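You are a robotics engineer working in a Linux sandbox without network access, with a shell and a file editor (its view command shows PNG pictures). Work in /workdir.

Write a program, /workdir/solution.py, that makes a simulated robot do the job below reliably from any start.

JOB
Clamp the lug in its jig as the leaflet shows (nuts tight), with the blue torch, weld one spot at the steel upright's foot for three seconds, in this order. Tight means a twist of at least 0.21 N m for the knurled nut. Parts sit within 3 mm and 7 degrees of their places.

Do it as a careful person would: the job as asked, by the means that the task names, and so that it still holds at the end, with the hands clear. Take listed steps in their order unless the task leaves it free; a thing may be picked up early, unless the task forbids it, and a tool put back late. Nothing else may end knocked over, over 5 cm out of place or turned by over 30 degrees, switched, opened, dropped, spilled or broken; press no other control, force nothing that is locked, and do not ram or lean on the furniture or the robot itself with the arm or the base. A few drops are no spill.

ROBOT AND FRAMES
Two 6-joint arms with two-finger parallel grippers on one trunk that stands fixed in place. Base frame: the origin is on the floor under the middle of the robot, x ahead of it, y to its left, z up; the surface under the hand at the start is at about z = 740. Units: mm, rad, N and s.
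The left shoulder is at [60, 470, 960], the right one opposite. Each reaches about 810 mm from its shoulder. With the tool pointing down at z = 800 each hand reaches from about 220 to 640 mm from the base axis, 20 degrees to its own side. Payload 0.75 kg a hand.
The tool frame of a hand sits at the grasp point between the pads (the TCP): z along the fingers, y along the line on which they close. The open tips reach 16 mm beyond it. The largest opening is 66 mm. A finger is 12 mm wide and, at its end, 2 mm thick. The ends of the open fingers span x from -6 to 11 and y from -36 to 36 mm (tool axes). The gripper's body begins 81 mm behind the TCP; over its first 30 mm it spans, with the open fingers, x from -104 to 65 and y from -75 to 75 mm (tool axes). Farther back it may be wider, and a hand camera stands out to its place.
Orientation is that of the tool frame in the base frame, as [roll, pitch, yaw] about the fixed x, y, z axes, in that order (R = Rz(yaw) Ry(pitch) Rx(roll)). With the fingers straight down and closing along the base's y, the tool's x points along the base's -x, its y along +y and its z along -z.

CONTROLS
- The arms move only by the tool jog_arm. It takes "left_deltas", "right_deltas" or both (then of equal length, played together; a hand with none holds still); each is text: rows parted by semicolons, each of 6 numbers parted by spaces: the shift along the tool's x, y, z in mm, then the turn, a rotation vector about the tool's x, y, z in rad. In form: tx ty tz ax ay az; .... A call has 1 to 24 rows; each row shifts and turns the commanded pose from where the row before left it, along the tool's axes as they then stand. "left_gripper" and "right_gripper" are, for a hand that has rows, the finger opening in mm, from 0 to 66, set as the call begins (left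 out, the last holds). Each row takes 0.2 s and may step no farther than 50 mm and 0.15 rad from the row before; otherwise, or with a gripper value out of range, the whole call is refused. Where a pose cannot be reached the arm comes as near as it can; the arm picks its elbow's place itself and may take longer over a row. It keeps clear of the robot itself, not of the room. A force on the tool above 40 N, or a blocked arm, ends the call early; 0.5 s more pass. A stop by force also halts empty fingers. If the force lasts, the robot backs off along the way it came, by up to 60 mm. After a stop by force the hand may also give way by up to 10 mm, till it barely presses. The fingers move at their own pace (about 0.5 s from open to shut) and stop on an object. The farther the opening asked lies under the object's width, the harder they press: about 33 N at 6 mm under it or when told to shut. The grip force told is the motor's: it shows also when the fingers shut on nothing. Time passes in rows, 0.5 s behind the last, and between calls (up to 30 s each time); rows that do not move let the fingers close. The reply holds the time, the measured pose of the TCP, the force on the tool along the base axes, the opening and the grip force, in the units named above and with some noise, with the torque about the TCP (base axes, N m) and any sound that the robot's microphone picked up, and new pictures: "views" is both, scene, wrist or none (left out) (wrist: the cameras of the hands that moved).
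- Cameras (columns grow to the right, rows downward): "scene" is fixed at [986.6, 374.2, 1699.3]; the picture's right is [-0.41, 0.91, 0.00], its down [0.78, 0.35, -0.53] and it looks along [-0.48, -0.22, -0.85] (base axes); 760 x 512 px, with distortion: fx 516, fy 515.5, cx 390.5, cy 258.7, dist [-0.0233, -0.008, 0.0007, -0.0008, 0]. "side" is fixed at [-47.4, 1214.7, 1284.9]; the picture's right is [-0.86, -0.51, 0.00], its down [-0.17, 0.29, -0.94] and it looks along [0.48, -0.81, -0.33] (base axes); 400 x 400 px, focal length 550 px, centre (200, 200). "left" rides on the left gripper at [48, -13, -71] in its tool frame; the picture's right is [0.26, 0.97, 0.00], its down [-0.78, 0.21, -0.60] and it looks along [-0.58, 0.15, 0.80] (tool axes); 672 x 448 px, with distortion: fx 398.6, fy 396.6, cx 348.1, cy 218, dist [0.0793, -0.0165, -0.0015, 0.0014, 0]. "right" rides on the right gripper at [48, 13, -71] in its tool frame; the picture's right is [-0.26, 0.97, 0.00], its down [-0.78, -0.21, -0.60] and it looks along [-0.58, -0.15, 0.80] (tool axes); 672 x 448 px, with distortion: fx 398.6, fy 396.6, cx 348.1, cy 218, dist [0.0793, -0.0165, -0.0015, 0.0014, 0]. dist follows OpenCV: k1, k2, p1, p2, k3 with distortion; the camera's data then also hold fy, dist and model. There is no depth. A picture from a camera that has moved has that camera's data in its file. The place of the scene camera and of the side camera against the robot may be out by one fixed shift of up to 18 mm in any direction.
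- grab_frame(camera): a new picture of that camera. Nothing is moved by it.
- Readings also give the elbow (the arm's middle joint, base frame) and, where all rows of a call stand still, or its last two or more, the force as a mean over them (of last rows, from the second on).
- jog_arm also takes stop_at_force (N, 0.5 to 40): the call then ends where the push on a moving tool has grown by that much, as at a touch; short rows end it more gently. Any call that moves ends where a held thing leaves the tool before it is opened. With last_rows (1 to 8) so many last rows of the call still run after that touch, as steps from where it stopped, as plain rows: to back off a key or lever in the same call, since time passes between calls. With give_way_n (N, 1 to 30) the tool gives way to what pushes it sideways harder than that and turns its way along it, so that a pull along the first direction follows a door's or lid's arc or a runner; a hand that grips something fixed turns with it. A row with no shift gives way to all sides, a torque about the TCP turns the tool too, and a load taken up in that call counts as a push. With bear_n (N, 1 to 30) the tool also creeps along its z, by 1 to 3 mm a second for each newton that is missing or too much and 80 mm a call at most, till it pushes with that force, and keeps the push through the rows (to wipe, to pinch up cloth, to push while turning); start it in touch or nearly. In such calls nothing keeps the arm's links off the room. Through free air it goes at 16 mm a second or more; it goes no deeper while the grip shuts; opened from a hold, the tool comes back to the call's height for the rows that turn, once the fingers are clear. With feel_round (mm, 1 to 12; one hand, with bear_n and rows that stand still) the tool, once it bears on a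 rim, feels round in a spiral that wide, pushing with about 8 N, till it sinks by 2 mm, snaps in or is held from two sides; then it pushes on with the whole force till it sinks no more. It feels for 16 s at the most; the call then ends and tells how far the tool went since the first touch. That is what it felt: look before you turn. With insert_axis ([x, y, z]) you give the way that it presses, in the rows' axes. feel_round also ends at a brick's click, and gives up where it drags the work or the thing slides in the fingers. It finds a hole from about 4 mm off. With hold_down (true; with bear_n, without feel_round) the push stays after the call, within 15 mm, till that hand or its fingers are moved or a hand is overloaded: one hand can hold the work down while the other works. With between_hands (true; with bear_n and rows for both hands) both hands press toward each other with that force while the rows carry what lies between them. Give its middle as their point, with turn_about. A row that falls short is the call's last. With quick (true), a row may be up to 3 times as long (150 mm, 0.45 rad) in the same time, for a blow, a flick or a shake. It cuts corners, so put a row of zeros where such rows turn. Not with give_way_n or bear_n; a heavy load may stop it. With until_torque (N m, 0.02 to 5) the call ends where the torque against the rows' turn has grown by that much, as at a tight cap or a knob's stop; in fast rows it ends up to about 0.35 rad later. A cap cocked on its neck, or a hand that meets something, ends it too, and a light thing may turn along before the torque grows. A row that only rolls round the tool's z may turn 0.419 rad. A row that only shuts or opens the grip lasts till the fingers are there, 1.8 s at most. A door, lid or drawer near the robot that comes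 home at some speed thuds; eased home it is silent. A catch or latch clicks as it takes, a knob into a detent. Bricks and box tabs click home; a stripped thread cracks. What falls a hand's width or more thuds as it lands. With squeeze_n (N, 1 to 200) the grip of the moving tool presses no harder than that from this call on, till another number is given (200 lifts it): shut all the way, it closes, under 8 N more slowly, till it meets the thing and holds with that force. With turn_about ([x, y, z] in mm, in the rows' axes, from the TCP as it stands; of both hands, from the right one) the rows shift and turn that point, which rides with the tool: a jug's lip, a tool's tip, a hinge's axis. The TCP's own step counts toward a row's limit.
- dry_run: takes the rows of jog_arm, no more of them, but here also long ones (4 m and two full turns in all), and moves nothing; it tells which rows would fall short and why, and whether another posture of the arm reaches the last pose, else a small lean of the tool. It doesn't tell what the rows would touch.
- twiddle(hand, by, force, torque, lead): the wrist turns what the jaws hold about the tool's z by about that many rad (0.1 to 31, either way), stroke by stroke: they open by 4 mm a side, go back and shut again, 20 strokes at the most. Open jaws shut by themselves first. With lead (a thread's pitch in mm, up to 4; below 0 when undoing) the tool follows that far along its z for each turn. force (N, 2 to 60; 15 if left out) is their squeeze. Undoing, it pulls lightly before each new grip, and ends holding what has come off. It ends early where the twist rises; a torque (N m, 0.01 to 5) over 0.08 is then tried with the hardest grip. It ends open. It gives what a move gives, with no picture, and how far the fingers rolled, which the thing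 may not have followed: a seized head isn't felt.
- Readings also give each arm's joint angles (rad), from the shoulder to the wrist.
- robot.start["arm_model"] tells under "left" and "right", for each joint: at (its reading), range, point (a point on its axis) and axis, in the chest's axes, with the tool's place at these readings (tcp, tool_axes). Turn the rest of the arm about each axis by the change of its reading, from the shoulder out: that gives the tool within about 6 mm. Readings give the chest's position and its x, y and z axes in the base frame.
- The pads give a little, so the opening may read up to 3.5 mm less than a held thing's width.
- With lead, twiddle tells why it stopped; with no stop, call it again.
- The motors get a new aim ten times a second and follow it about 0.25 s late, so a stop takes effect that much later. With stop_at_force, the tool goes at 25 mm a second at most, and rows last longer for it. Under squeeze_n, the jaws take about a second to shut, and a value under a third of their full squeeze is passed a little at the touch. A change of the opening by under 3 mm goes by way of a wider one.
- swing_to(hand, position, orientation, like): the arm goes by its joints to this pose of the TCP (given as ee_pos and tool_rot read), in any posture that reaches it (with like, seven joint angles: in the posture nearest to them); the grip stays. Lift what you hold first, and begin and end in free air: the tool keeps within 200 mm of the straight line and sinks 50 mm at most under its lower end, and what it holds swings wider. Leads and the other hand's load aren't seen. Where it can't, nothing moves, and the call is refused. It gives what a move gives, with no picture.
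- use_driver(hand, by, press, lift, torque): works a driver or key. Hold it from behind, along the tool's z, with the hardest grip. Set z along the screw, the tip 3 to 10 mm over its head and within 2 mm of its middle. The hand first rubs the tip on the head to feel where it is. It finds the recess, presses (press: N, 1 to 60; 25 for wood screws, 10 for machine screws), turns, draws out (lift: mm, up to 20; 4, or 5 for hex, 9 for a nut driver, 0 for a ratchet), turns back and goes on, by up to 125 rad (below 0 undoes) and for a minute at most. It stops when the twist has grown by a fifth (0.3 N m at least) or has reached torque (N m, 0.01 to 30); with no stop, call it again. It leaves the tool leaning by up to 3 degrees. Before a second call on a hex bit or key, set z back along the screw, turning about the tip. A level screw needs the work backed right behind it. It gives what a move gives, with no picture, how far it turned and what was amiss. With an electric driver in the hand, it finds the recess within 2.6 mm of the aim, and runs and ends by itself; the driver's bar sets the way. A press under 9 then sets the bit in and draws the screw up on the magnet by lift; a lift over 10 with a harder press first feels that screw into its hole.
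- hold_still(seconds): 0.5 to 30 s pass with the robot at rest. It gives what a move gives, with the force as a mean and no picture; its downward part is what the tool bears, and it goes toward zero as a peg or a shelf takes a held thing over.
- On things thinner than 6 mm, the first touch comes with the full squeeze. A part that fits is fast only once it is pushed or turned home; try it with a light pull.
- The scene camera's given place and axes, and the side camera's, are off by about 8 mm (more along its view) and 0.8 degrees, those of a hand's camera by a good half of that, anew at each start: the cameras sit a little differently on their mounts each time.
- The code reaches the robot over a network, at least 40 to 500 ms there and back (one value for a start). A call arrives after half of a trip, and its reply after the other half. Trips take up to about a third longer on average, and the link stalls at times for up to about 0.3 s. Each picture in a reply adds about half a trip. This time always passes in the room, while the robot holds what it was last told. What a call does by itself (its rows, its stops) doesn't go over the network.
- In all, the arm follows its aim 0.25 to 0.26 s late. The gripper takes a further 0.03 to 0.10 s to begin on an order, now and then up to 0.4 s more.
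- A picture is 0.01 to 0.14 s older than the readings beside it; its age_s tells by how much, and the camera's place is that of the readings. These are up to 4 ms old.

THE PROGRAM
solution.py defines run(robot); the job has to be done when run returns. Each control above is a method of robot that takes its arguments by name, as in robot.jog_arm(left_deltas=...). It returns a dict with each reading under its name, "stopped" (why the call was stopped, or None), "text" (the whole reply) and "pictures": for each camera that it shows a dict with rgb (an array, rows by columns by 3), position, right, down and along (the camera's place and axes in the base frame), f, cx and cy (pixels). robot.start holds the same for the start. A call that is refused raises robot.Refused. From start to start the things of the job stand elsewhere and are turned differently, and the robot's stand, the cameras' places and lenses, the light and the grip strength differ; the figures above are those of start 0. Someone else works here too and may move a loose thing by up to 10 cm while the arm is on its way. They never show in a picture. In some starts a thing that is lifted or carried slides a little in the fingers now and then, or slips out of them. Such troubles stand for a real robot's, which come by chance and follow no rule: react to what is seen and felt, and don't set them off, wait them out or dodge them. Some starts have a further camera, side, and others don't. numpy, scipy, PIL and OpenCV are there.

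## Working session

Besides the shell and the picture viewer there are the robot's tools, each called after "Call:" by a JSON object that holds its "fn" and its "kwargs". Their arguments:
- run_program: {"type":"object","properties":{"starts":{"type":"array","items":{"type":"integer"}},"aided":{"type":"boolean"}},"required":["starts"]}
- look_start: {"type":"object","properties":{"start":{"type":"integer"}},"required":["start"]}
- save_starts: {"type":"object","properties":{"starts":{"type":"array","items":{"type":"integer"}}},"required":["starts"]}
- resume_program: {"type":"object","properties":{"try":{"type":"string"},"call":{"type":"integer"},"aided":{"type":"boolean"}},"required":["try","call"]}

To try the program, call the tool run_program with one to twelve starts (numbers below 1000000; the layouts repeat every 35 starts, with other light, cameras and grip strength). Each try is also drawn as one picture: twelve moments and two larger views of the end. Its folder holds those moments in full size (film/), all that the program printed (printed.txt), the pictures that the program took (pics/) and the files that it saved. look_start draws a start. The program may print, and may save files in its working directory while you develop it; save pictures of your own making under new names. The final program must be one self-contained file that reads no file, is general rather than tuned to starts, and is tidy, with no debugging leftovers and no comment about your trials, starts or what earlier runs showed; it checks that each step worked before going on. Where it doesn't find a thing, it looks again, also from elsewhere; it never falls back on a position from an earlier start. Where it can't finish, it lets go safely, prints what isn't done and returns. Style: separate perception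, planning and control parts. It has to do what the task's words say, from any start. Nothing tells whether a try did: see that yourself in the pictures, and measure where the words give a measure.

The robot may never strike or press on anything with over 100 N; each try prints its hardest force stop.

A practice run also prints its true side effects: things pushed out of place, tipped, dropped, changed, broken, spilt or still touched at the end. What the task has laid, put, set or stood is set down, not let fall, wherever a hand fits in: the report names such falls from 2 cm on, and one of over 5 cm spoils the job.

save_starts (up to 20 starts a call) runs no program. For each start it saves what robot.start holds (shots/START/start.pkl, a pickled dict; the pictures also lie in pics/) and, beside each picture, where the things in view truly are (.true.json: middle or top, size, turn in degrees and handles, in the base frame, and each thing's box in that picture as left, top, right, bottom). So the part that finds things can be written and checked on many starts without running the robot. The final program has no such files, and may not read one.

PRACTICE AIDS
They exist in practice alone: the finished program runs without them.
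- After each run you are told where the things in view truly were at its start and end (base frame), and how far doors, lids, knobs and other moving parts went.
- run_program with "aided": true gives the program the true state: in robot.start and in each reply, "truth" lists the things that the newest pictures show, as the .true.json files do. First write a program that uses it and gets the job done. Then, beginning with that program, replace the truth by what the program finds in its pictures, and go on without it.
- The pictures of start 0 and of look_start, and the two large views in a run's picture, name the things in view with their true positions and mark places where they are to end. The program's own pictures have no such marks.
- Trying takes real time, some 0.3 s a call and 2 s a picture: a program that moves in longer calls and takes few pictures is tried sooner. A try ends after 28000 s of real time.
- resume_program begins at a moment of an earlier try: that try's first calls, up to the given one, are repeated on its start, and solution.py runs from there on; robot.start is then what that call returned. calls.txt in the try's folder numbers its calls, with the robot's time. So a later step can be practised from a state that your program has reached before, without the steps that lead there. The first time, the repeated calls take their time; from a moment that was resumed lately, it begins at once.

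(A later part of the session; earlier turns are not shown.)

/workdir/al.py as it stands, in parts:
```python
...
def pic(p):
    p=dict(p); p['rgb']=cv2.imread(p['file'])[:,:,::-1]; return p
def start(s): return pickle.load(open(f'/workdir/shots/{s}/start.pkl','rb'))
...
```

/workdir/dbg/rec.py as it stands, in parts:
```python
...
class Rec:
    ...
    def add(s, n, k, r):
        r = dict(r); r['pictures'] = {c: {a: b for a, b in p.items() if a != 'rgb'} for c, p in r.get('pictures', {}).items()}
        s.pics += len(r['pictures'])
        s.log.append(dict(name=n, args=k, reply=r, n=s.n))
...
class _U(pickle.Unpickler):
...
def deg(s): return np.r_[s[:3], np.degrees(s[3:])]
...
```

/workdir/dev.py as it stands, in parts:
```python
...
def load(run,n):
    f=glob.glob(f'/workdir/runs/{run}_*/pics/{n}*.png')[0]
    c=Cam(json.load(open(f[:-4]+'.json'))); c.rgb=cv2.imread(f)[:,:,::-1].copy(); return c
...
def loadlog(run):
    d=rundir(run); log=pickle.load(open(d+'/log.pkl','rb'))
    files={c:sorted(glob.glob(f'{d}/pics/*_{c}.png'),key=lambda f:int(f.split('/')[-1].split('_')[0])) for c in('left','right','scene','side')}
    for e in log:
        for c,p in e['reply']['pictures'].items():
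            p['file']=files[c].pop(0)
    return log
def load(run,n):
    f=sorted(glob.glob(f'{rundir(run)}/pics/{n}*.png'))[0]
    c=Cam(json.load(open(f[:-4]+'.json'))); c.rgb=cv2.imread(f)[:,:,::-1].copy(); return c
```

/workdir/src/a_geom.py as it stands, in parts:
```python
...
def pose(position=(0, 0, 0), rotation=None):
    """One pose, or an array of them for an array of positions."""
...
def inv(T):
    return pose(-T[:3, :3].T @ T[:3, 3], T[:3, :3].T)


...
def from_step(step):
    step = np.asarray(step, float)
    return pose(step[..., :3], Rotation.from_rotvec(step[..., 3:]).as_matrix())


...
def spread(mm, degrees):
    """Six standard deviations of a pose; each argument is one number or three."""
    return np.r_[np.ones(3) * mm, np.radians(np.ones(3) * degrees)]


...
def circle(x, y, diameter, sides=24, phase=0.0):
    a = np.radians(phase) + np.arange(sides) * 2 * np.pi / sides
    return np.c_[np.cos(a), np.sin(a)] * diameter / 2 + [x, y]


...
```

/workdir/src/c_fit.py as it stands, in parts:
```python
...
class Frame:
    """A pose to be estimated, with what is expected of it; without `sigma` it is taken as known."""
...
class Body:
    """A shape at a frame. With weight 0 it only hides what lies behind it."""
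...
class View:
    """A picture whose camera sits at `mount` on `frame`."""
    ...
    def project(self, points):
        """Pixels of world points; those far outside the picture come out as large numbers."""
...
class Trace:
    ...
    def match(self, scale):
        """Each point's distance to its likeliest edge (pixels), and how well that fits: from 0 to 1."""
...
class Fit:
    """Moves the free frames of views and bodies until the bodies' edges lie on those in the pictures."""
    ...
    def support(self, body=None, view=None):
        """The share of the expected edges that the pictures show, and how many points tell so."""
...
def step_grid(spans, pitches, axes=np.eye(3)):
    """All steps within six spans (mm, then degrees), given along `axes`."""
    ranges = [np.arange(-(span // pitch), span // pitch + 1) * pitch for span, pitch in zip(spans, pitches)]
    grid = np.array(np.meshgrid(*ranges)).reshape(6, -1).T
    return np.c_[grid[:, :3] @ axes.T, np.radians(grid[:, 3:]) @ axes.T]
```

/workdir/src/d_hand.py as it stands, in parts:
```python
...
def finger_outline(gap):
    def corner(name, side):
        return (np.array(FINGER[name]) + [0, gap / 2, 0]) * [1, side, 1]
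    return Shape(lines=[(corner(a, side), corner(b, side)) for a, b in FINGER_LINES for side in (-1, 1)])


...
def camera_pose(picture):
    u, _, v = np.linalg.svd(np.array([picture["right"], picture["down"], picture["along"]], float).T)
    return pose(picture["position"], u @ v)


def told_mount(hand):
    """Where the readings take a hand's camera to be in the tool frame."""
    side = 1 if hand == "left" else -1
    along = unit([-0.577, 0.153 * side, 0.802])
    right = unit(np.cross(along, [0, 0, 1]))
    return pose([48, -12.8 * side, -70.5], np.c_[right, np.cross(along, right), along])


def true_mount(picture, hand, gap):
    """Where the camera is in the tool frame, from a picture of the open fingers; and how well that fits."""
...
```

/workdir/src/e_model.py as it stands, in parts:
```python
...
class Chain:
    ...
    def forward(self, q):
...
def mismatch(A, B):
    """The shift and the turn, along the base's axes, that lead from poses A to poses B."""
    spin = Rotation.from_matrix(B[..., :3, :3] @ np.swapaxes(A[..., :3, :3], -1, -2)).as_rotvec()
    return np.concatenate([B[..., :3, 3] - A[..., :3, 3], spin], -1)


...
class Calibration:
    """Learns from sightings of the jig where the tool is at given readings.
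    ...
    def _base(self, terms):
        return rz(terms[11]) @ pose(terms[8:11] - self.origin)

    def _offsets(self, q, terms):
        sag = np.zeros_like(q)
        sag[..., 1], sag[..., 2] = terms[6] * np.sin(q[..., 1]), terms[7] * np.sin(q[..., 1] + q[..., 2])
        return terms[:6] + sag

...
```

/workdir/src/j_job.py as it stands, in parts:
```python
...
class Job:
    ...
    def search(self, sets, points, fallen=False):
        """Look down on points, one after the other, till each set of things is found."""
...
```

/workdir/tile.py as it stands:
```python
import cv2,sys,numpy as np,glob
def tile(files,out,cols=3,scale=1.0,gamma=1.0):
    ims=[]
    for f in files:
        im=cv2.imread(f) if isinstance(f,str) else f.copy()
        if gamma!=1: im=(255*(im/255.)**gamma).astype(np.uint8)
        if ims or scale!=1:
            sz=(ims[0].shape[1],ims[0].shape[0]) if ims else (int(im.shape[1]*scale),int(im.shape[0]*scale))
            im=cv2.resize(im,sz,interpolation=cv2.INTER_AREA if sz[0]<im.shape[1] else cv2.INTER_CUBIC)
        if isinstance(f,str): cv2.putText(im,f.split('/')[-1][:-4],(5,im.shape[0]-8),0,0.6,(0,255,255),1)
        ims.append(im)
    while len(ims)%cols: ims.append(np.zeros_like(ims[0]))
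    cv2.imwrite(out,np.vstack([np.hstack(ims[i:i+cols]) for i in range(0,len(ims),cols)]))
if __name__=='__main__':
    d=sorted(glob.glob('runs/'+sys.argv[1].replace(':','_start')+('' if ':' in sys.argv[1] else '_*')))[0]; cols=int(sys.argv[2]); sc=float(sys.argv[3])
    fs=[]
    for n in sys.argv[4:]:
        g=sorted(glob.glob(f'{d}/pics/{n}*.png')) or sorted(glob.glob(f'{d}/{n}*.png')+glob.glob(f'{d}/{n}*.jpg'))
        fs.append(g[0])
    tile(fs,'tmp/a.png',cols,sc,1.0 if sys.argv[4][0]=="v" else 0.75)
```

```bash
cd /workdir; cat > tmp/x.py <<'E'
from al import *
from al import _U
for d in sorted(glob.glob('runs/03[35]_start*')):
    f=sorted(glob.glob(d+'/state_*'))[-1]; job=_U(open(f,'rb')).load()
    print(d[5:],*[ (a.hand[0],a.calibration.terms[12:].round(1).tolist()) for a in job.arms], *[a.mount[:3,3].round(1) for a in job.arms])
E
python3 - < tmp/x.py
```

```text
033_start1051 ('l', [0.4, -0.1, -0.5]) ('r', [0.3, 0.1, -0.1]) [ 49.5 -16.8 -72.6] [ 46.6  11.1 -69.2]
033_start1054 ('l', [0.2, -0.4, -0.4]) ('r', [0.3, 0.0, 0.1]) [ 50.7 -13.4 -69.5] [ 48.7  12.1 -71.1]
033_start1055 ('l', [0.1, -0.3, 0.2]) ('r', [0.3, 0.1, -0.1]) [ 39.2 -14.1 -68.6] [ 52.9  14.8 -73.4]
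033_start1056 ('l', [0.3, -0.2, -0.2]) ('r', [0.3, 0.2, -0.2]) [ 46.8 -13.3 -72.2] [ 48.8  11.9 -72.5]
033_start1058 ('l', [0.3, -0.1, -0.1]) ('r', [0.3, 0.1, 0.2]) [ 43.2 -11.8 -66.3] [ 48.7   8.7 -71.4]
033_start1059 ('l', [0.3, -0.2, 0.0]) ('r', [0.3, -0.0, -0.1]) [ 51.7 -12.2 -68.9] [ 45.1  12.8 -62.8]
033_start1062 ('l', [0.3, -0.1, -0.2]) ('r', [0.4, 0.1, -0.0]) [ 42.1 -13.9 -71.1] [ 53.5  13.2 -76.3]
033_start1063 ('l', [0.2, -0.0, -0.3]) ('r', [0.3, 0.1, 0.2]) [ 44.3  -8.8 -68.6] [ 47.5  11.6 -67.7]
033_start1067 ('l', [0.3, -0.1, -0.1]) ('r', [0.3, 0.1, 0.1]) [ 46.5 -11.2 -73.5] [ 48.5  13.1 -66.4]
033_start1071 ('l', [0.2, -0.1, -0.2]) ('r', [0.5, 0.1, 0.3]) [ 42.1  -9.4 -63.4] [ 46.9  19.  -74.9]
033_start1074 ('l', [0.1, -0.1, -0.1]) ('r', [0.3, 0.2, -0.0]) [ 49.4 -15.8 -76.1] [ 45.   13.6 -69.5]
033_start1079 ('l', [0.3, -0.1, -0.2]) ('r', [0.3, 0.1, -0.2]) [ 53.3 -13.5 -68.9] [ 49.4  15.  -68. ]
035_start1122 ('l', [0.2, -0.3, -0.1]) ('r', [0.4, 0.1, -0.2]) [ 45.4 -14.2 -73.6] [ 48.6  10.1 -71.1]
035_start1125 ('l', [0.0, -0.0, -0.3]) ('r', [0.3, 0.0, -0.1]) [ 48.4 -12.6 -66.8] [ 54.6  13.9 -77.5]
035_start1132 ('l', [0.3, -0.1, -0.1]) ('r', [0.3, 0.1, -0.3]) [ 46.8 -10.5 -71.6] [ 50.5  11.1 -70.6]
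035_start1134 ('l', [0.1, -0.2, -0.1]) ('r', [0.3, 0.1, -0.1]) [ 46.3 -15.1 -72. ] [ 39.4  11.3 -68.4]
035_start1135 ('l', [0.2, -0.1, 0.1]) ('r', [0.4, 0.2, 0.1]) [ 45.1 -10.9 -67.7] [ 41.8   8.2 -66.1]
035_start1136 ('l', [0.4, -0.5, -0.6]) ('r', [0.4, 0.1, -0.1]) [ 44.2 -12.8 -66.4] [ 45.7  10.4 -67.4]
035_start1138 ('l', [-0.2, -0.3, -0.3]) ('r', [-3.2, -0.6, -1.9]) [ 49.1 -12.5 -71.1] [ 46.7   9.8 -77.1]
035_start1139 ('l', [0.0, -0.1, -0.1]) ('r', [0.2, 0.1, -0.4]) [ 50.8 -15.4 -75.8] [ 47.8  10.5 -62.4]
035_start1140 ('l', [0.3, -0.2, 0.1]) ('r', [0.3, 0.2, 0.3]) [ 45.1 -10.4 -66.2] [ 55.4  12.2 -78.4]
035_start1141 ('l', [0.4, -0.1, -0.0]) ('r', [0.3, 0.1, 0.3]) [ 44.9 -15.6 -68.1] [ 48.8  13.  -71.5]
035_start1150 ('l', [0.2, -0.4, -0.0]) ('r', [0.2, 0.0, -0.2]) [ 42.9 -10.  -63.9] [ 47.3  15.8 -69.4]
035_start1152 ('l', [0.3, 0.0, -0.4]) ('r', [0.3, 0.1, -0.3]) [ 44.3 -12.3 -65. ] [ 47.4  15.4 -72.1]
```

```bash
cd /workdir; cat > tmp/x.py <<'E'
from al import *
log=loadlog('035:1138'); ims=[]
for e in log[:60]:
    p=e['reply']['pictures'].get('right')
    if not p: continue
    p=pic(p); gap=[x['reply']['right_finger_gap'] for x in log if x['n']<=e['n'] and 'right_finger_gap' in x['reply']][-1]
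    view, fingers, options = View(p, None), Body(finger_outline(gap), Frame(np.eye(4))), []
    for guess in itertools.product((-5, 5), (-5, 5), (-18, -9, 0, 9, 18)):
        mount = view.frame = Frame(told_mount('right') @ pose(guess), spread([9, 9, 15], 0.4))
        search([view], [fingers], mount, step_grid([7, 7, 6, 0, 0, 0], [0.7, 0.7, 1.5, 1, 1, 1]), 3)
        fit=Fit([view], [fingers], (12, 8, 6, 4, 3, 3))
        options.append((round(float(fit.support()[0]),2),tuple(mount.local[:3,3].round(0).tolist())))
    print(e['n'],gap,sorted(set(options))[::-1][:4])
    if e['n']==0:
        m=true_mount(p,'right',gap)[0]; view.frame=Frame(m,spread(1,.1)); fit=Fit([view],[fingers],(3,))
        im=(255*(p['rgb'][:,:,::-1]/255.)**.6).astype(np.uint8).copy(); im=cv2.resize(im,None,fx=2,fy=2)
        for t in fit.traces:
            for q,f in zip(view.project(t.local),t.match(1.0)[1]): cv2.circle(im,(int(2*q[0]+1),int(2*q[1]+1)),1,(0,255,0) if f>.5 else (255,0,255))
        cv2.imwrite('tmp/a.png',im)
E
python3 - < tmp/x.py
```

```text
0 66.0 [(0.84, (47.0, 10.0, -77.0)), (0.54, (44.0, 5.0, -69.0)), (0.51, (49.0, 14.0, -85.0)), (0.48, (51.0, 10.0, -55.0))]
5 66.0 [(0.79, (47.0, 10.0, -77.0)), (0.46, (44.0, 12.0, -71.0)), (0.42, (49.0, 14.0, -85.0)), (0.41, (40.0, 14.0, -58.0))]
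7 66.0 [(0.85, (47.0, 10.0, -77.0)), (0.51, (44.0, 5.0, -69.0)), (0.48, (51.0, 6.0, -90.0)), (0.47, (49.0, 14.0, -85.0))]
9 66.0 [(0.87, (47.0, 10.0, -77.0)), (0.51, (44.0, 5.0, -69.0)), (0.48, (49.0, 12.0, -84.0)), (0.46, (51.0, 9.0, -55.0))]
11 66.0 [(0.91, (47.0, 10.0, -77.0)), (0.51, (48.0, 14.0, -85.0)), (0.51, (44.0, 6.0, -70.0)), (0.49, (51.0, 9.0, -55.0))]
13 66.0 [(0.86, (47.0, 10.0, -77.0)), (0.52, (51.0, 6.0, -89.0)), (0.48, (48.0, 14.0, -85.0)), (0.48, (42.0, 13.0, -65.0))]
15 66.0 [(0.85, (47.0, 10.0, -77.0)), (0.51, (51.0, 6.0, -89.0)), (0.51, (44.0, 5.0, -69.0)), (0.47, (51.0, 10.0, -55.0))]
17 66.0 [(0.75, (47.0, 10.0, -77.0)), (0.49, (51.0, 6.0, -90.0)), (0.45, (50.0, 10.0, -55.0)), (0.45, (49.0, 14.0, -85.0))]
19 66.0 [(0.85, (47.0, 10.0, -77.0)), (0.5, (44.0, 5.0, -69.0)), (0.49, (51.0, 6.0, -90.0)), (0.49, (49.0, 14.0, -85.0))]
54 66.0 [(0.9, (47.0, 10.0, -77.0)), (0.53, (44.0, 6.0, -70.0)), (0.52, (48.0, 14.0, -85.0)), (0.5, (51.0, 9.0, -55.0))]
57 66.0 [(0.9, (47.0, 10.0, -77.0)), (0.53, (44.0, 6.0, -70.0)), (0.51, (48.0, 14.0, -85.0)), (0.5, (51.0, 9.0, -55.0))]
```

View /workdir/tmp/a.png

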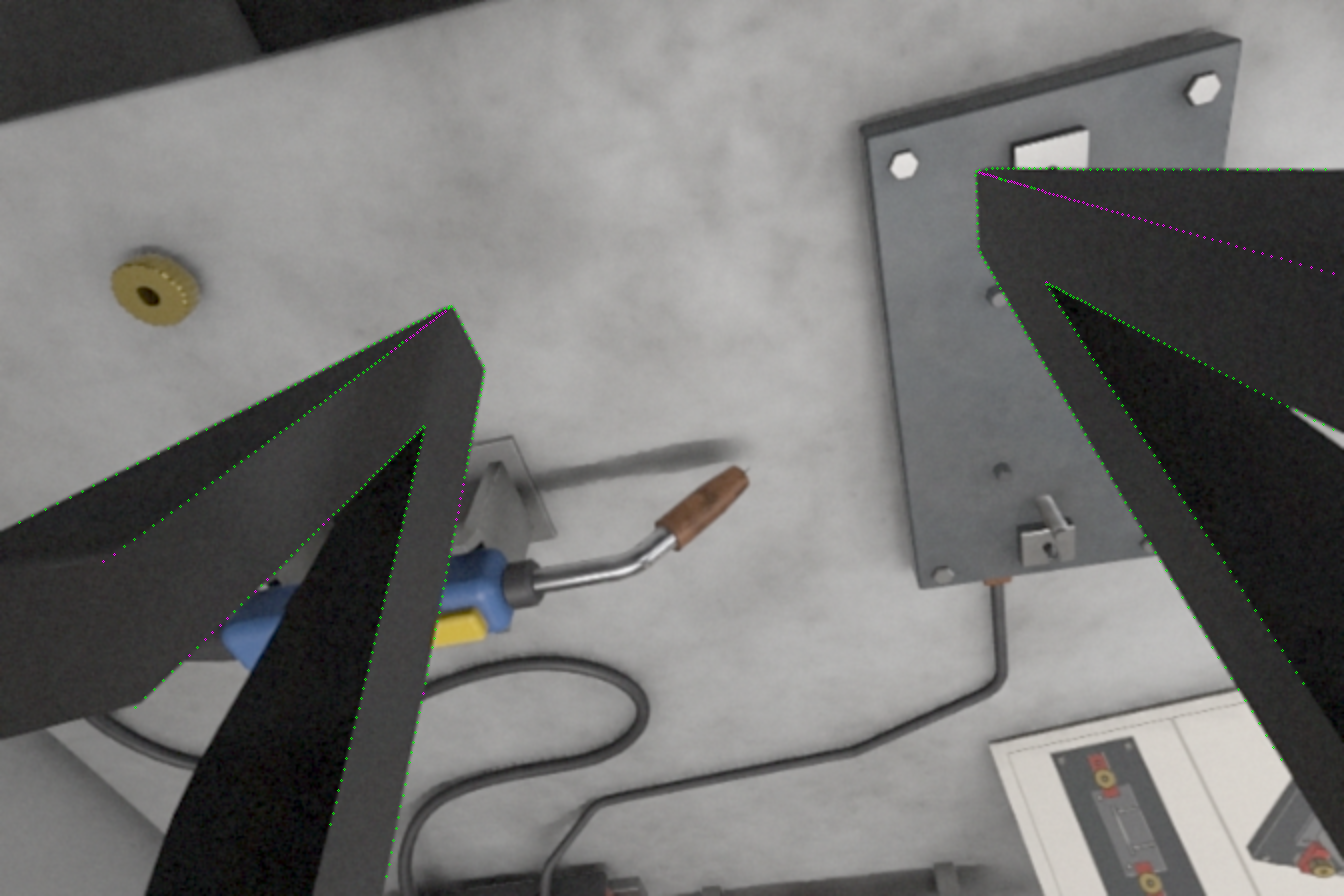

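```bash
cd /workdir; cat > tmp/x.py <<'E'
from al import *
from al import _U
class C2(Calibration):
    PRIOR = np.r_[Calibration.PRIOR[:12], 3,3,3, np.radians([2,2])]
    def _model(self, q, terms):
        return self._base(terms) @ self.chain.forward(q + self._offsets(q, terms)) @ from_step(np.r_[terms[12:],0])
for d in sorted(glob.glob('runs/03[35]_start*')):
    f=sorted(glob.glob(d+'/state_*'))[-1]; job=_U(open(f,'rb')).load()
    out=[]
    for a in job.arms:
        c=C2(a.chain); c.origin=a.calibration.origin; c.sightings=a.calibration.sightings[:-1]; q,t,cv=a.calibration.sightings[-1]; c.add(q,t,cv/4); c.sightings.pop(); c.add(q,t,cv/4)
        res=lambda c: deg(np.sqrt((mismatch(c._model(c.postures,c.terms),np.array([s[1] for s in c.sightings]))**2).mean(0)))
        out+=[a.hand[0],c.terms[12:15].round(1),np.degrees(c.terms[15:]).round(2),'mrot',deg(mismatch(told_mount(a.hand),a.mount))[3:],'res %.2f %.2f'%(np.linalg.norm(res(a.calibration)[:3]),np.linalg.norm(res(c)[:3]))]
    print(d[14:],*out)
E
python3 - < tmp/x.py | sed 's/  */ /g'
```

```text
1051 l [ 0.5 -0.2 -0.8] [-0. 0.19] mrot [ 0.09 0.72 -0.66] res 0.94 0.93 r [ 0.2 0.1 -0.2] [0.1 0.19] mrot [0.13 0.06 0.06] res 0.64 0.63
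1054 l [ 0.2 -0.5 -0.6] [-0. 0.15] mrot [ 0.1 -0.37 0.3 ] res 1.52 1.53 r [0.3 0. 0.1] [0.04 0.18] mrot [-0.04 -0.14 -0.17] res 0.68 0.68
1055 l [ 0.1 -0.3 0.3] [-0.01 0.13] mrot [ 0.26 0.16 -0.4 ] res 2.07 2.09 r [ 0.3 0.1 -0.1] [-0.04 0.18] mrot [-0.12 0.07 0.36] res 0.68 0.67
1056 l [ 0.4 -0.3 -0.3] [-0.06 0.13] mrot [-0.08 0.06 -0.57] res 1.63 1.63 r [ 0.3 0.3 -0.4] [-0.05 0.2 ] mrot [-0.05 0.02 -0.59] res 0.93 0.89
1058 l [ 0.3 -0.2 -0.2] [0. 0.17] mrot [-0.18 0.23 0.04] res 0.83 0.81 r [0.2 0.2 0.3] [0.08 0.2 ] mrot [ 0.22 -0.72 0.11] res 0.92 0.93
1059 l [ 0.2 -0.2 0. ] [0.01 0.25] mrot [ 0.27 -0.37 0.12] res 2.57 2.56 r [ 0.2 -0. -0.3] [0.03 0.24] mrot [ 0.23 -0.1 -0.34] res 0.90 0.88
1062 l [ 0.3 -0.1 -0.4] [0.01 0.07] mrot [ 0.28 -0.42 -0.29] res 0.75 0.76 r [ 0.3 0.2 -0. ] [0.04 0.17] mrot [ 0.01 -0.07 -0.28] res 0.96 0.92
1063 l [ 0.1 -0.1 -0.5] [0. 0.14] mrot [-0.21 -0.21 -0.21] res 0.59 0.57 r [0.2 0.1 0.2] [0.06 0.11] mrot [ 0.61 -0.07 0.37] res 1.15 1.15
1067 l [ 0.2 -0.2 -0.1] [-0.02 0.12] mrot [-0.35 -0.23 -0.22] res 1.59 1.59 r [0.3 0.1 0.2] [0.03 0.14] mrot [ 0.21 -0.34 0.38] res 0.71 0.70
1071 l [ 0.1 -0.1 -0.4] [0.04 0.29] mrot [0.22 0.06 0.53] res 0.72 0.71 r [0.6 0.1 0.5] [0.01 0.1 ] mrot [-0.04 -0.63 -0.19] res 1.79 1.78
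1074 l [ 0. -0.1 -0.1] [0.04 0.18] mrot [-0.44 0.04 -0.2 ] res 1.51 1.50 r [ 0.2 0.3 -0. ] [0.04 0.26] mrot [ 0.29 -0.37 -0.03] res 1.49 1.49
1079 l [ 0.3 -0.2 -0.4] [0.03 0.11] mrot [ 0.1 0.4 -0.01] res 0.79 0.78 r [ 0.3 0.1 -0.3] [-0. 0.18] mrot [-0.11 -0.08 0.07] res 0.82 0.80
1122 l [ 0.1 -0.4 -0.2] [-0.06 0.16] mrot [ 0.21 0.12 -0.27] res 1.56 1.56 r [ 0.4 0.1 -0.3] [0.03 0.04] mrot [ 0.47 0.07 -0.09] res 0.77 0.78
1125 l [-0.1 0. -0.5] [0.06 0.26] mrot [-0.29 -0.11 -0.33] res 2.08 2.04 r [ 0.3 0. -0.2] [-0.01 0.08] mrot [ 0.23 -0.16 0.49] res 0.86 0.85
1132 l [ 0.3 -0.2 -0.1] [-0.01 0.12] mrot [-0.38 0.07 -0.05] res 0.86 0.85 r [ 0.3 0.2 -0.6] [-0. 0.13] mrot [-0.07 0.16 0.19] res 0.94 0.92
1134 l [ 0.1 -0.2 -0.2] [-0.01 0.2 ] mrot [-0.13 0.3 -0.33] res 2.23 2.23 r [ 0.3 0.1 -0.2] [-0. 0.17] mrot [ 0.25 -0.05 0.33] res 1.60 1.60
1135 l [ 0.2 -0.1 0.3] [-0.05 0.29] mrot [-0.15 -0.03 -0.37] res 0.45 0.51 r [0.4 0.2 0.1] [0.01 0.19] mrot [0.61 0.09 0.31] res 0.82 0.82
1136 l [ 0.5 -0.7 -1. ] [-0. 0.04] mrot [ 0.33 -0.17 -0.14] res 1.58 1.59 r [ 0.4 0.1 -0.1] [0.01 0.08] mrot [ 0.76 -0.41 0.09] res 0.72 0.71
1138 l [-0.6 -0.6 -0.8] [-0.1 0.26] mrot [ 0.14 -0.16 -0.49] res 2.37 2.36 r [-4.1 -0.6 -3.4] [0.08 0.1 ] mrot [-0.12 0.1 0.15] res 1.54 1.01
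1139 l [-0.1 -0.1 -0.1] [-0.04 0.24] mrot [ 0.09 -0.14 0.26] res 0.80 0.71 r [ 0.2 0.2 -0.8] [0.05 0.2 ] mrot [-0.09 0.26 0.3 ] res 0.81 0.78
1140 l [ 0.2 -0.2 0.1] [0.03 0.19] mrot [-0.1 -0.2 -0.01] res 1.29 1.30 r [0.3 0.3 0.3] [0.02 0.19] mrot [ 0.2 -0.19 0.16] res 0.73 0.72
1141 l [ 0.4 -0.2 -0.2] [0.02 0.22] mrot [-0.22 -0.27 0.23] res 0.73 0.71 r [0.3 0.2 0.3] [0.07 0.14] mrot [ 0.21 -0.48 -0.02] res 1.94 1.96
1150 l [ 0.2 -0.5 -0.2] [-0.01 0.19] mrot [ 0.36 0.16 -0.27] res 1.87 1.86 r [ 0.2 0. -0.3] [-0.04 0.08] mrot [-0.18 -0.13 0.24] res 1.03 1.03
1152 l [ 0.3 0.1 -0.7] [0.11 0.14] mrot [ 0.13 -0.28 0.13] res 0.68 0.69 r [ 0.2 0.1 -0.5] [0.02 0.22] mrot [ 0.15 0.36 -0.12] res 0.93 0.90
```

```bash
cd /workdir; cat > tmp/x.py <<'E'
from al import *
def told(r,h):
    T=pose(r[h+'_ee_pos'],Rotation.from_euler('xyz',r[h+'_tool_rot']).as_matrix())
    return deg(mismatch(told_mount(h),inv(T)@camera_pose(r['pictures'][h])))
for d in sorted(glob.glob('runs/03[3-5]_start*')):
    log=pickle.load(open(d+'/log.pkl','rb')); r=log[0]['reply']
    o=[told(r,h) for h in('left','right')]
    if np.abs(o).max()>.4: print(d[5:],*o)
n=0
for f in sorted(glob.glob('shots/*/start.pkl')):
    r=pickle.load(open(f,'rb')); o=[told(r,h) for h in('left','right')]; n+=1
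    if np.abs(o).max()>.4: print(f,*o)
print(n)
log=loadlog('035:1138')
print({k:v for k,v in log[0]['reply']['pictures']['right'].items()})
print([e['reply'].keys() for e in log if e['name']=='grab_frame'][0])
print(log[0]['reply']['arm_model']['right'], log[0]['reply']['chest position'])
print(loadlog('035:1139')[0]['reply']['arm_model']['right'])
E
python3 - < tmp/x.py | sed 's/  */ /g'
```

```text
033_start1051 [ 0.71 -0.65 0. 0.09 0. 0.08] [-0.15 -0.09 0.22 0.06 -0.01 -0.02]
033_start1054 [ 0.34 1.02 0.48 -0.06 0.02 -0.1 ] [ 0.14 -0.33 -0.04 0.01 -0. -0.1 ]
033_start1055 [-0.62 -0.67 0.03 0.05 -0.05 -0. ] [-0.27 0.32 -0.27 0.04 0.05 0.02]
033_start1056 [ 0.07 -0.87 -0.16 0.03 -0.02 0.13] [-0.1 0.06 0.07 0.04 -0.05 0.07]
033_start1058 [ 0.95 -0.23 -0.05 -0.04 0. -0.04] [-0.08 -0.34 -0.24 -0.01 0.01 -0.05]
033_start1059 [0.22 1.11 0.05 0.12 0.04 0.03] [ 0.16 -0.31 0.17 0. -0.01 0.07]
033_start1062 [0.42 1.17 0.11 0.12 0.12 0.03] [ 0.4 -0.32 0.24 0.14 0.12 -0.08]
033_start1063 [-0.7 -0.88 0.07 -0.05 0.16 0.03] [-0.11 0.03 -0.1 -0.09 0.11 -0.03]
033_start1067 [-0.09 1.18 0.19 -0.01 -0.01 0.02] [ 0.43 -0.42 0.04 0.02 0.03 -0.1 ]
033_start1071 [-0.39 -0.58 -0.22 0.05 -0.04 -0.02] [-0.2 0.17 -0.14 -0. 0.05 -0.09]
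033_start1074 [ 0.12 -0.6 -0.08 -0.06 -0.02 0.01] [-0.14 -0.14 -0.15 -0.09 -0.01 0.09]
033_start1079 [-0.06 -0.77 0.04 -0.1 0.05 0.07] [-0.03 0.02 -0.17 -0.08 0.08 0.06]
034_start1085 [-1.43 0.66 0.12 0.06 0.03 0.02] [ 0.59 0.22 0.15 -0.02 0.09 -0.01]
034_start1086 [ 0.99 -0.14 0.24 -0.04 0.07 -0.15] [-0.08 0. -0.22 -0.03 0.12 -0.12]
034_start1087 [-0.55 -1.26 -0. -0.01 0.1 -0.01] [-0.07 -0.1 -0.07 0.05 0.04 -0.1 ]
034_start1088 [-0.1 0.97 0.15 -0.05 0.02 -0.14] [ 0.16 -0.23 0.04 -0.16 0.06 -0.18]
034_start1092 [-0.22 0.93 0.06 -0.02 -0.06 -0.02] [-0. -0.17 -0.16 -0.08 -0. -0.07]
034_start1094 [ 0.38 -1.12 0.02 -0.16 0.02 0.06] [-0.28 -0.12 0.13 -0.12 -0.02 -0.04]
034_start1095 [-1.42 -0.67 0.01 0.12 -0. 0.09] [-0.01 -0.01 0.11 0.05 -0.04 0.05]
034_start1096 [-0.22 -0.71 0.07 0.02 0.06 0.1 ] [-0.03 -0.16 0.03 -0.04 0.12 -0. ]
034_start1100 [ 0.13 0.93 -0.22 0. 0.1 -0.03] [ 0.37 -0.13 -0.13 0.03 0.12 -0.02]
034_start1102 [-0.03 -1.17 -0.16 0.06 -0. 0.1 ] [-0.27 -0.17 -0.21 0.02 0.05 0.06]
034_start1105 [-0.87 0.63 -0.14 0.02 0.07 0.01] [-2.41 -0.59 3.32 0.04 0.05 0.04]
034_start1111 [ 0.67 0.26 -0.06 0.01 0.04 0.12] [-0.08 -0.38 -0.27 0.01 0.04 0.03]
035_start1122 [-1. 0.19 -0.12 -0.06 0.07 -0.06] [ 0.19 -0.09 -0.32 -0.01 0. -0.05]
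035_start1125 [ 1.17 -0.38 0.46 -0.04 -0.08 -0.1 ] [-0.23 -0.09 0.09 -0.07 0.03 -0.02]
035_start1132 [ 1.34 0.38 0.06 -0.05 0.09 0.02] [-0.32 -0.47 0.17 -0.09 0.02 -0.05]
035_start1134 [-0.46 -0.42 -0.08 0.01 0.11 0.07] [0.65 0.47 0.25 0.03 0.06 0. ]
035_start1135 [ 0.07 -0.71 -0.05 -0.03 -0.01 0.06] [ 0.11 0.08 -0.11 -0.01 -0.01 -0.05]
035_start1136 [-1.08 0.42 0.16 0.11 0.05 0.09] [0.27 0.07 0.06 0.07 0.06 0.04]
035_start1138 [-0.25 -1.08 -0.19 0.01 0.06 0.07] [ 4.55 1.31 3.47 -0.06 0.06 -0.07]
035_start1139 [-0.81 0.38 -0.04 -0.04 -0.02 -0.11] [ 0.24 0.27 -0.34 -0.06 0.03 -0.02]
035_start1140 [-0.6 -0.52 0.36 0. 0.05 0.01] [ 0.3 0.17 0.03 -0.01 0.11 -0.01]
035_start1141 [-1.39 0.05 0.24 0.03 0.1 0.02] [ 0.3 0.07 -0.03 -0.02 0.08 -0.04]
035_start1150 [-0.57 -0.63 -0.38 0.02 0.08 -0. ] [ 0.07 0.18 -0.3 0.04 -0.02 -0.02]
035_start1152 [-0.63 0.83 -0.21 0.09 0.04 0.05] [ 0.28 0.04 0.07 -0. 0. -0.02]
shots/0/start.pkl [-0.91 -0.42 0.13 0.01 -0.04 -0.07] [-0.02 0.26 0.07 -0.04 0.02 -0.02]
shots/1/start.pkl [ 0.77 1.06 0.31 -0.04 0.01 -0.03] [ 0.36 -0.59 -0.36 -0. 0.05 -0.06]
shots/10/start.pkl [-0.66 0.24 0.01 0.05 -0.1 0.08] [ 0.34 -0.03 -0.24 0.04 -0.05 -0.02]
shots/11/start.pkl [-0.81 -1.07 0.32 0.06 -0.01 -0.01] [ 0.18 0.31 0.08 0.01 -0.03 0.01]
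shots/12/start.pkl [ 0.65 -0.39 2.84 0.07 0.09 0.03] [-0.07 -0.19 -0.04 0.07 0.03 0.03]
shots/13/start.pkl [ 1. 0.91 0.19 0.03 0.1 -0.09] [ 0.29 -0.49 -0.11 0.03 0.05 -0.13]
shots/14/start.pkl [-0.59 0.98 0.08 0.03 -0.07 0.04] [ 0.26 -0.17 0.1 -0.03 -0.03 -0.04]
shots/15/start.pkl [ 0.84 -0.42 0.04 0.02 0.08 -0.05] [-0.27 -0.04 -0.23 0.03 0.14 0.01]
shots/16/start.pkl [-0.27 1.12 -0.02 0.02 0.07 0.05] [ 0.37 -0.13 0.17 0.07 0.06 -0.02]
shots/17/start.pkl [ 1.35 0.37 0.18 -0.09 -0.02 -0.17] [-0.14 -0.52 -0.03 -0.17 0.05 -0.1 ]
shots/18/start.pkl [0.84 0.66 0.15 0.03 0.01 0. ] [ 0.92 0.14 0.4 0.06 -0.01 -0.08]
shots/19/start.pkl [ 0.94 0.41 -0.18 0.1 0.03 0.08] [-0.27 -0.23 -0.24 0.05 0.01 0.08]
shots/2/start.pkl [-1.07 0.92 0.17 0. 0.04 -0.02] [0.27 0.05 0.12 0.05 0.07 0.01]
shots/20/start.pkl [-0.25 -1.19 0.14 0. 0.08 0. ] [ 0.27 0.26 0.57 0.02 0.03 -0.04]
shots/21/start.pkl [-1.54 0.68 -0.16 0.07 0.04 0.01] [ 0.23 0.34 0.23 -0.05 -0.05 -0.02]
shots/22/start.pkl [0.38 0.72 0.37 0.01 0.1 0.04] [ 0.38 -0.44 -0.23 0.04 0.15 -0.02]
shots/23/start.pkl [ 1.22 1.17 0.2 -0.02 0.05 -0.01] [ 0.15 -0.17 0.01 0.01 0.07 0.01]
shots/24/start.pkl [-0.86 -0.47 0.14 0.01 -0. 0.14] [ 0.03 0.18 -0.49 -0.1 0.07 0.13]
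shots/25/start.pkl [-1.35 -1.08 0.25 -0.06 0.02 0.04] [-0.19 0.37 0.03 -0.02 0.07 -0.09]
shots/26/start.pkl [ 1.2 0.17 -0.05 0.05 0.1 0.01] [-0.39 -0.18 -0.17 -0.05 0.05 0.04]
shots/27/start.pkl [-0.52 -1.1 -0.34 0.04 -0.04 -0.05] [-0.16 0.03 -0.49 0.02 0. -0.07]
shots/28/start.pkl [ 0.02 0.83 0.35 -0.01 -0.08 0.03] [ 0.53 -0.31 -0.13 -0.04 -0.06 -0.01]
shots/29/start.pkl [-1.18 -0.06 0.22 -0.06 -0.05 -0.01] [ 0.09 0.14 0.2 -0.12 -0.06 -0.16]
shots/3/start.pkl [ 0.83 -0.65 0.27 -0.08 -0.06 -0.01] [-0.29 0.12 -0.08 -0.13 -0.13 -0.01]
shots/30/start.pkl [-0.82 0.51 0.19 0.12 0.04 -0.04] [ 0.34 0.03 0.13 0.03 0.09 -0.03]
shots/31/start.pkl [ 0.17 -0.89 -0.11 0.03 0.02 0.16] [-0.21 -0.18 -0.22 -0.03 -0.03 0.08]
shots/32/start.pkl [-0.93 0.43 0.09 -0. 0.01 -0.01] [ 0.18 0.23 -0.18 -0.04 0.1 0.02]
shots/33/start.pkl [ 1.15 1.08 0.31 -0.02 0.02 -0.02] [ 0.11 -0.58 -0.06 -0.08 -0.01 -0.02]
shots/34/start.pkl [-0.5 1.47 -0.1 0.04 -0.02 -0.04] [ 0.41 -0.27 0.04 -0.01 0.04 -0.02]
shots/4/start.pkl [-1.34 1.54 3.08 -0.13 0.04 0.08] [ 0.01 -0.27 0.13 -0.13 0.02 -0.02]
shots/5/start.pkl [ 0.55 -1.18 0.2 -0.06 0.04 0.01] [-0.33 0.27 0.05 0. 0.09 -0.01]
shots/6/start.pkl [-0.06 -0.81 -0.13 0.02 -0.01 0.07] [-1.52 -0.29 1.65 -0.03 -0.06 0.16]
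shots/7/start.pkl [-1.06 -0.57 -0.07 -0.05 -0.01 0.01] [-0.03 0.34 0.09 -0.03 0. -0.05]
shots/8/start.pkl [0.4 0.8 0.23 0.01 0.05 0. ] [-0.06 -0.51 -0.08 -0.06 0.01 0.01]
shots/9/start.pkl [ 1.56 -0.08 0.18 -0.02 -0.1 -0.01] [-0.41 -0.27 0.2 -0.03 -0.09 -0.05]
35
{'position': array([ 271.8, -127. , 1066.1]), 'right': array([ 0.25, 0.97, -0.02]), 'down': array([ 0.78, -0.19, 0.59]), 'along': array([ 0.57, -0.16, -0.81]), 'f': 398.6, 'cx': 348.1, 'cy': 218.0, 'fy': 396.6, 'dist': array([ 0.08, -0.02, -0. , 0. , 0. ]), 'model': 'radial', 'age_s': 0.031, 'file': '/workdir/runs/035_start1138/pics/000_right.png'}
dict_keys(['stopped', 'text', 'taken', 'truth', 'pictures'])
{'at': [0.89431, 0.23387, 0.0, 1.46904, -0.0007, 1.45979, 0.88925], 'range': [[-3.05433, 3.05433], [-1.81514, 1.22173], [0.0, 0.0], [0.03491, 3.10669], [-3.05433, 3.05433], [-1.8326, 2.19911], [-3.05433, 3.05433]], 'point': [[60.0, -470.0, -48.1], [60.0, -470.0, 0.0], [60.0, -470.0, 0.0], [139.8, -370.6, 278.0], [263.9, -216.0, 251.7], [326.0, -138.7, 238.5], [324.6, -140.5, 133.8]], 'axis': [[0.0, 0.0, 1.0], [-0.7798, 0.6261, 0.0], [0.0, 0.0, 0.0], [-0.7798, 0.6261, 0.0], [0.6206, 0.773, -0.1318], [-0.7798, 0.626, -0.0007], [-0.0127, -0.017, -0.9998]], 'slides': [False, False, False, False, False, False, False], 'tcp': [323.5, -142.1, 38.8], 'tool_axes': [[-0.9999, -0.0043, 0.012], [-0.0045, 0.9998, -0.0169], [-0.0119, -0.017, -0.9998]]} [0.1, 0.0, 960.0]
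{'at': [0.86691, 0.06964, 0.0, 1.41808, 0.00157, 1.67621, 0.86341], 'range': [[-3.05433, 3.05433], [-1.81514, 1.22173], [0.0, 0.0], [0.03491, 3.10669], [-3.05433, 3.05433], [-1.8326, 2.19911], [-3.05433, 3.05433]], 'point': [[60.0, -470.0, -48.0], [60.0, -470.0, 0.0], [60.0, -470.0, 0.0], [111.9, -408.8, 295.1], [240.9, -256.9, 311.8], [305.4, -180.9, 320.1], [303.8, -182.6, 215.3]], 'axis': [[0.0, 0.0, 1.0], [-0.7624, 0.6471, 0.0], [0.0, 0.0, 0.0], [-0.7624, 0.6471, 0.0], [0.6449, 0.7597, 0.0831], [-0.7624, 0.6471, 0.0015], [-0.0156, -0.016, -0.9998]], 'slides': [False, False, False, False, False, False, False], 'tcp': [302.4, -184.1, 120.4], 'tool_axes': [[-0.9999, -0.0027, 0.0148], [-0.003, 0.9999, -0.016], [-0.0148, -0.016, -0.9998]]}
```

```bash
cd /workdir; cat > tmp/x.py <<'E'
from al import *
for d in sorted(glob.glob('runs/03[3-5]_start*'))+glob.glob('runs/02[6-9]_start[46]')+glob.glob('runs/0[23][0-9]_start12'):
    log=pickle.load(open(d+'/log.pkl','rb')); o={'left':[],'right':[]}; last=None
    for e in log:
        r=e['reply']
        if 'left_ee_pos' in r: last=r
        for h in r['pictures']:
            if h in o and e['n']:
                T=pose(last[h+'_ee_pos'],Rotation.from_euler('xyz',last[h+'_tool_rot']).as_matrix())
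                o[h].append(deg(mismatch(told_mount(h),inv(T)@camera_pose(r['pictures'][h]))))
    if min(map(len,o.values()))<3: continue
    m=[np.median(o[h],0) for h in o]
    if np.abs(m).max()>.3 or '1122' in d: print(d[5:],*m,'mad',*[np.median(abs(o[h]-np.median(o[h],0)),0)[:3] for h in o])
log=loadlog('035:1138'); print(log[1]['name'],log[1]['reply']['text'][:1500]); print(log[0]['reply']['left_ee_pos'],log[1]['reply']['left_ee_pos'],log[2]['reply']['left_ee_pos'])
E
python3 - < tmp/x.py | sed 's/  */ /g'
```

```text
033_start1051 [-0.37 0.74 0.06 -0.01 0.03 0.04] [ 0.12 -0.2 -0.13 0. 0.04 -0.01] mad [0.38 0.25 0.47] [0.18 0.14 0.14]
033_start1054 [-0.52 -0.15 -0.49 0.01 0.02 -0.01] [-0.01 -0.11 -0.21 -0. 0.04 -0.05] mad [0.73 0.65 0.37] [0.44 0.19 0.1 ]
033_start1055 [ 0.07 0.39 0.33 -0.01 0.05 0.03] [ 0.03 -0.2 -0.07 -0.05 0.05 -0.05] mad [0.29 0.49 0.13] [0.13 0.18 0.11]
033_start1056 [ 0.23 -0.37 0.22 0.02 0.01 0.08] [ 0.02 -0.07 -0.01 0.03 0.02 0.01] mad [0.37 0.56 0.23] [0.16 0.18 0.13]
033_start1058 [0.09 0.64 0.15 0.02 0.02 0.01] [-0.02 -0.17 -0.09 -0.01 0.01 -0.04] mad [0.36 0.67 0.34] [0.17 0.19 0.13]
033_start1062 [-0.02 -0.03 -0.22 -0.01 -0.01 -0.05] [ 0.42 -0.07 -0.21 0.01 0.12 -0.01] mad [0.9 0.87 0.42] [0.18 0.2 0.13]
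033_start1063 [-0.08 0.19 0.44 0.02 0.03 -0.04] [ 0.03 -0.12 -0.09 0.02 0.01 0.03] mad [0.27 0.61 0.15] [0.12 0.16 0.12]
033_start1067 [-0.16 -0.3 -0.35 -0. 0.01 0.01] [ 0.3 -0.04 -0.18 -0.03 0.03 -0.01] mad [0.7 0.52 0.39] [0.16 0.22 0.12]
033_start1074 [-0.2 0.57 0.11 -0. 0.04 0.1 ] [ 0.04 -0.19 -0.13 0.01 -0.02 0.02] mad [0.41 0.3 0.31] [0.14 0.15 0.11]
033_start1079 [ 0.36 -0.41 -0.05 -0. 0.02 0.1 ] [ 0.09 -0.15 -0.09 0.01 -0.01 0.05] mad [0.25 0.49 0.2 ] [0.15 0.14 0.09]
034_start1085 [ 0.26 0.66 -0.15 0. 0.02 -0.02] [ 0.33 0.16 -0.09 -0.02 0.06 -0.04] mad [0.44 0.89 0.62] [0.1 0.13 0.11]
034_start1086 [ 0.02 0.41 -0.11 0.01 0.01 -0.08] [ 0.13 -0.2 0.02 -0.06 0.02 -0.1 ] mad [1.13 0.78 0.32] [0.26 0.21 0.14]
034_start1087 [-0.04 0.55 0.46 0.01 0.01 -0.05] [ 0.02 -0.14 0.11 -0.03 0.05 -0.06] mad [0.29 0.79 0.31] [0.1 0.27 0.08]
034_start1094 [0.47 0.19 0.48 0. 0.08 0.05] [ 0. -0.02 0.07 -0.03 0.01 0.1 ] mad [0.42 0.46 0.43] [0.12 0.14 0.1 ]
034_start1095 [-0.16 -0.14 0.41 0.01 0.09 0.06] [ 0.26 0.16 -0.04 0.12 -0. -0.02] mad [0.56 0.77 0.21] [0.1 0.14 0.1 ]
034_start1100 [-0.83 0.13 -0.75 -0. 0.03 -0.01] [ 0.34 -0.31 -0.1 0.03 0.07 -0.03] mad [0.39 0.17 0.32] [0.1 0.09 0.1 ]
034_start1105 [0.31 0.08 0.24 0.01 0.02 0.04] [-2.35 -0.68 3.3 -0.01 0.03 0.01] mad [0.52 0.53 0.19] [0.2 0.14 0.13]
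034_start1111 [-0.27 -0.16 -0.39 0.01 0.02 0.05] [-0.09 0.1 -0.25 -0. 0.02 0.04] mad [0.78 0.24 0.21] [0.19 0.12 0.11]
035_start1122 [-0.28 -0.54 -0.16 0.04 0.03 0. ] [-0.03 -0.08 -0.1 0.01 0.02 -0.07] mad [0.25 0.37 0.27] [0.2 0.16 0.13]
035_start1132 [-0.58 -0.28 -0.49 0.01 0.04 0.05] [ 0.28 -0.07 -0.14 0. 0.02 -0.01] mad [0.66 0.71 0.37] [0.37 0.25 0.15]
035_start1134 [ 0.13 -0.4 0.28 -0.01 0.04 0.03] [ 0.33 -0. 0.18 -0.01 0.04 0.03] mad [0.22 0.29 0.14] [0.16 0.16 0.12]
035_start1138 [-0.28 0.39 0.63 0.02 0.04 0. ] [ 4.63 1. 3.53 -0. 0. -0. ] mad [0.18 0.44 0.21] [0.14 0.14 0.11]
035_start1139 [ 0.23 0.59 -0.2 0. 0.05 0.01] [-0.14 -0.14 -0.21 0.05 0.05 -0.04] mad [0.32 0.45 0.23] [0.15 0.11 0.11]
035_start1140 [ 0.22 0.49 0.29 0.01 -0. -0. ] [ 0.09 -0.02 -0.05 -0.03 0.03 -0.01] mad [0.27 0.48 0.15] [0.1 0.18 0.12]
035_start1141 [0.29 0.22 0.54 0.01 0. 0. ] [ 0.17 0.17 0.04 -0.03 0.05 0.01] mad [0.58 0.48 0.33] [0.17 0.13 0.14]
035_start1150 [0.12 0.58 0.39 0. 0.02 0. ] [ 0.05 -0.12 -0.05 -0.02 0.03 -0.05] mad [0.27 0.47 0.15] [0.16 0.19 0.12]
035_start1152 [-0.08 -0.42 -0. -0. 0.04 0.02] [ 0.29 0.08 -0.2 0.02 0.06 -0.03] mad [0.51 0.27 0.32] [0.21 0.15 0.1 ]
swing_to time: 2.3
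left_ee_pos: [315.5, 160.8, 1068.3]
left_tool_rot: [3.124, -0.014, 3.139]
left_force: [-3.9, 4.3, -3.5]
left_moment: [-0.1, -0.04, 0.0]
left_finger_gap: 66.0
left_finger_force: 0.0
left_joint angles: [0.88, 0.161, 0.0, 1.339, 0.0, 1.667, 0.876]
left_elbow: [128.0, 388.3, 1247.0]
right_ee_pos: [324.4, -141.7, 998.6]
right_tool_rot: [-3.126, -0.007, -3.136]
right_force: [1.6, 1.0, 1.3]
right_moment: [-0.02, 0.05, 0.0]
right_finger_gap: 66.0
right_finger_force: 0.1
right_joint angles: [0.894, 0.234, 0.0, 1.47, -0.003, 1.456, 0.89]
right_elbow: [140.0, -371.1, 1238.1]
chest position: [0.1, 0.0, 960.0]
chest axes: [[1.0, 0.0, 0.0], [0.0, 1.0, 0.0], [0.0, 0.0, 1.0]]
[315.7, 160.6, 1067.8] [315.5, 160.8, 1068.3] [315.6, 160.6, 1068.9]
```

```bash
cd /workdir; cat > tmp/x.py <<'E'
from al import *
for d in sorted(glob.glob('runs/035_start*'))[:8]:
    log=pickle.load(open(d+'/log.pkl','rb')); o={'left':[],'right':[]}; last=None
    for e in log:
        r=e['reply']
        if 'left_ee_pos' in r: last=r
        for h in r['pictures']:
            if h in o and e['n']:
                T=pose(last[h+'_ee_pos'],Rotation.from_euler('xyz',last[h+'_tool_rot']).as_matrix())
                o[h].append((np.c_[T[:3,:3],np.eye(3)],mismatch(T@told_mount(h),camera_pose(r['pictures'][h])), mismatch(CAL[h].chain.forward(np.delete(last[h+'_joint angles'],2)),T)))
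    for h in o:
        A=np.vstack([x[0] for x in o[h]]); y=np.concatenate([x[1][:3] for x in o[h]]); s=np.linalg.lstsq(A,y,rcond=None)[0]; res=np.linalg.norm((y-A@s).reshape(-1,3),axis=1)
        y=np.degrees(np.concatenate([x[1][3:] for x in o[h]])); s2=np.linalg.lstsq(A,y,rcond=None)[0]; res2=np.linalg.norm((y-A@s2).reshape(-1,3),axis=1)
        J=np.array([deg(x[2]) for x in o[h]])
        print(d[14:],h[0],s,np.percentile(res,[50,90,99,100]),'rot',s2,np.percentile(res2,[50,99]),'J',J.mean(0)[:3],J.std(0)[:3])
E
python3 - < tmp/x.py | sed 's/  */ /g'
```

```text
1122 l [-0.01 0.13 -0.4 0.86 0.15 -0.4 ] [0.25 0.45 0.68 0.86] rot [ 0.01 0.03 0.03 0.03 -0. 0.06] [0.06 0.18] J [ 27.02 -833.52 -46.3 ] [ 10.94 224.19 7.69]
1122 r [ 0.05 -0.05 -0.41 -0.17 0.12 -0.34] [0.24 0.43 0.72 0.88] rot [-0.01 0.02 -0. 0.03 -0.01 0.08] [0.05 0.11] J [ 31.35 26.14 -38.54] [10.16 13.19 12.02]
1125 l [-0. 0.08 -0.34 -1.04 -0.68 -0.52] [0.24 0.4 0.57 0.64] rot [ 0. 0.03 0.04 0.03 -0.02 0.06] [0.06 0.14] J [ 22.73 -848.51 -49.48] [ 9.55 232.13 6.38]
1125 r [ 0.08 -0.07 -0.4 0.26 -0.09 -0.42] [0.27 0.48 0.82 0.98] rot [-0. 0.03 -0. 0.03 -0.02 0.06] [0.06 0.13] J [ 32.26 22.9 -39.06] [12.56 13.38 12.31]
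1132 l [ 0.06 0.08 -0.45 -1.18 0.42 -0.61] [0.27 0.39 0.62 0.81] rot [ 0.01 0.03 0.02 0.01 -0.03 -0.02] [0.06 0.18] J [ 24.11 -743.08 -47.57] [ 12.32 269.18 9.93]
1132 r [ 0.06 -0.04 -0.41 0.13 -0.3 -0.45] [0.24 0.4 0.66 0.69] rot [-0.01 0.02 -0.03 0.02 -0.02 -0.02] [0.06 0.11] J [ 29.94 21.19 -45.23] [9.04 8.52 5.38]
1134 l [ 0.07 0.05 -0.43 0.53 -0.75 -0.45] [0.23 0.39 0.75 0.94] rot [ 0. 0.03 0.01 0. 0.05 -0.05] [0.06 0.13] J [ 23.03 -746.85 -47.66] [ 10.54 230.9 10.9 ]
1134 r [ 0.35 -0.03 -0.27 0.06 0.27 -0.4 ] [0.25 0.37 0.49 0.53] rot [-0.01 0.03 -0.02 -0.01 0.06 -0.04] [0.05 0.11] J [ 29.37 22.31 -44.84] [8.95 8.71 6.52]
1135 l [ 0.05 0.06 -0.38 -0.16 -0.84 -0.38] [0.25 0.41 0.49 0.51] rot [ 0. 0.03 0.03 0.02 -0.07 -0.03] [0.06 0.16] J [ 24.12 -856.29 -46.64] [ 11.08 231.73 7.29]
1135 r [ 0.02 -0.08 -0.4 0.16 0.08 -0.29] [0.18 0.36 0.68 1.02] rot [-0.01 0.03 -0.01 0.03 -0.07 -0.04] [0.05 0.11] J [ 31.37 26.13 -39.02] [ 9.98 13.12 10.56]
1136 l [ 0.04 0.1 -0.35 1.04 0.26 -0.45] [0.26 0.41 0.6 0.93] rot [ 0.01 0.03 0.02 -0.08 0.01 -0.06] [0.06 0.14] J [ 24.74 -865.94 -47.13] [ 10.57 227.61 7.45]
1136 r [ 0.03 -0.05 -0.42 -0.2 0.17 -0.34] [0.23 0.4 0.54 0.63] rot [-0.01 0.03 -0.01 -0.08 0.01 -0.05] [0.06 0.11] J [ 32.47 32.35 -33.96] [ 8.49 11.74 10.28]
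1138 l [ 0.02 0.05 -0.38 0.36 -1.09 -0.52] [0.23 0.39 0.74 0.95] rot [ 0. 0.01 -0. 0.04 0.02 -0.01] [0.06 0.12] J [ 23.64 -777.66 -50.6 ] [ 8.59 170.55 5.59]
1138 r [ 4.65 1.12 3.16 0.11 0.24 -0.33] [0.26 0.42 0.58 0.8 ] rot [-0.01 0.03 -0.04 0.03 0.04 -0.02] [0.06 0.12] J [ 24.6 20.08 -48.32] [10.86 6.54 8.35]
1139 l [ 0.03 0.05 -0.35 0.78 0.31 -0.34] [0.24 0.42 0.56 0.89] rot [-0. 0.02 0.01 0.08 -0.04 0.04] [0.06 0.17] J [ 28.03 -795.26 -47.99] [ 9.03 159.09 7.24]
1139 r [ 0.08 -0.08 -0.4 -0.21 0.08 -0.3 ] [0.23 0.37 0.56 0.83] rot [-0.01 0.02 -0.02 0.08 -0.03 0.06] [0.05 0.11] J [ 26.35 21.72 -46.89] [ 7.63 10.31 6.54]
```

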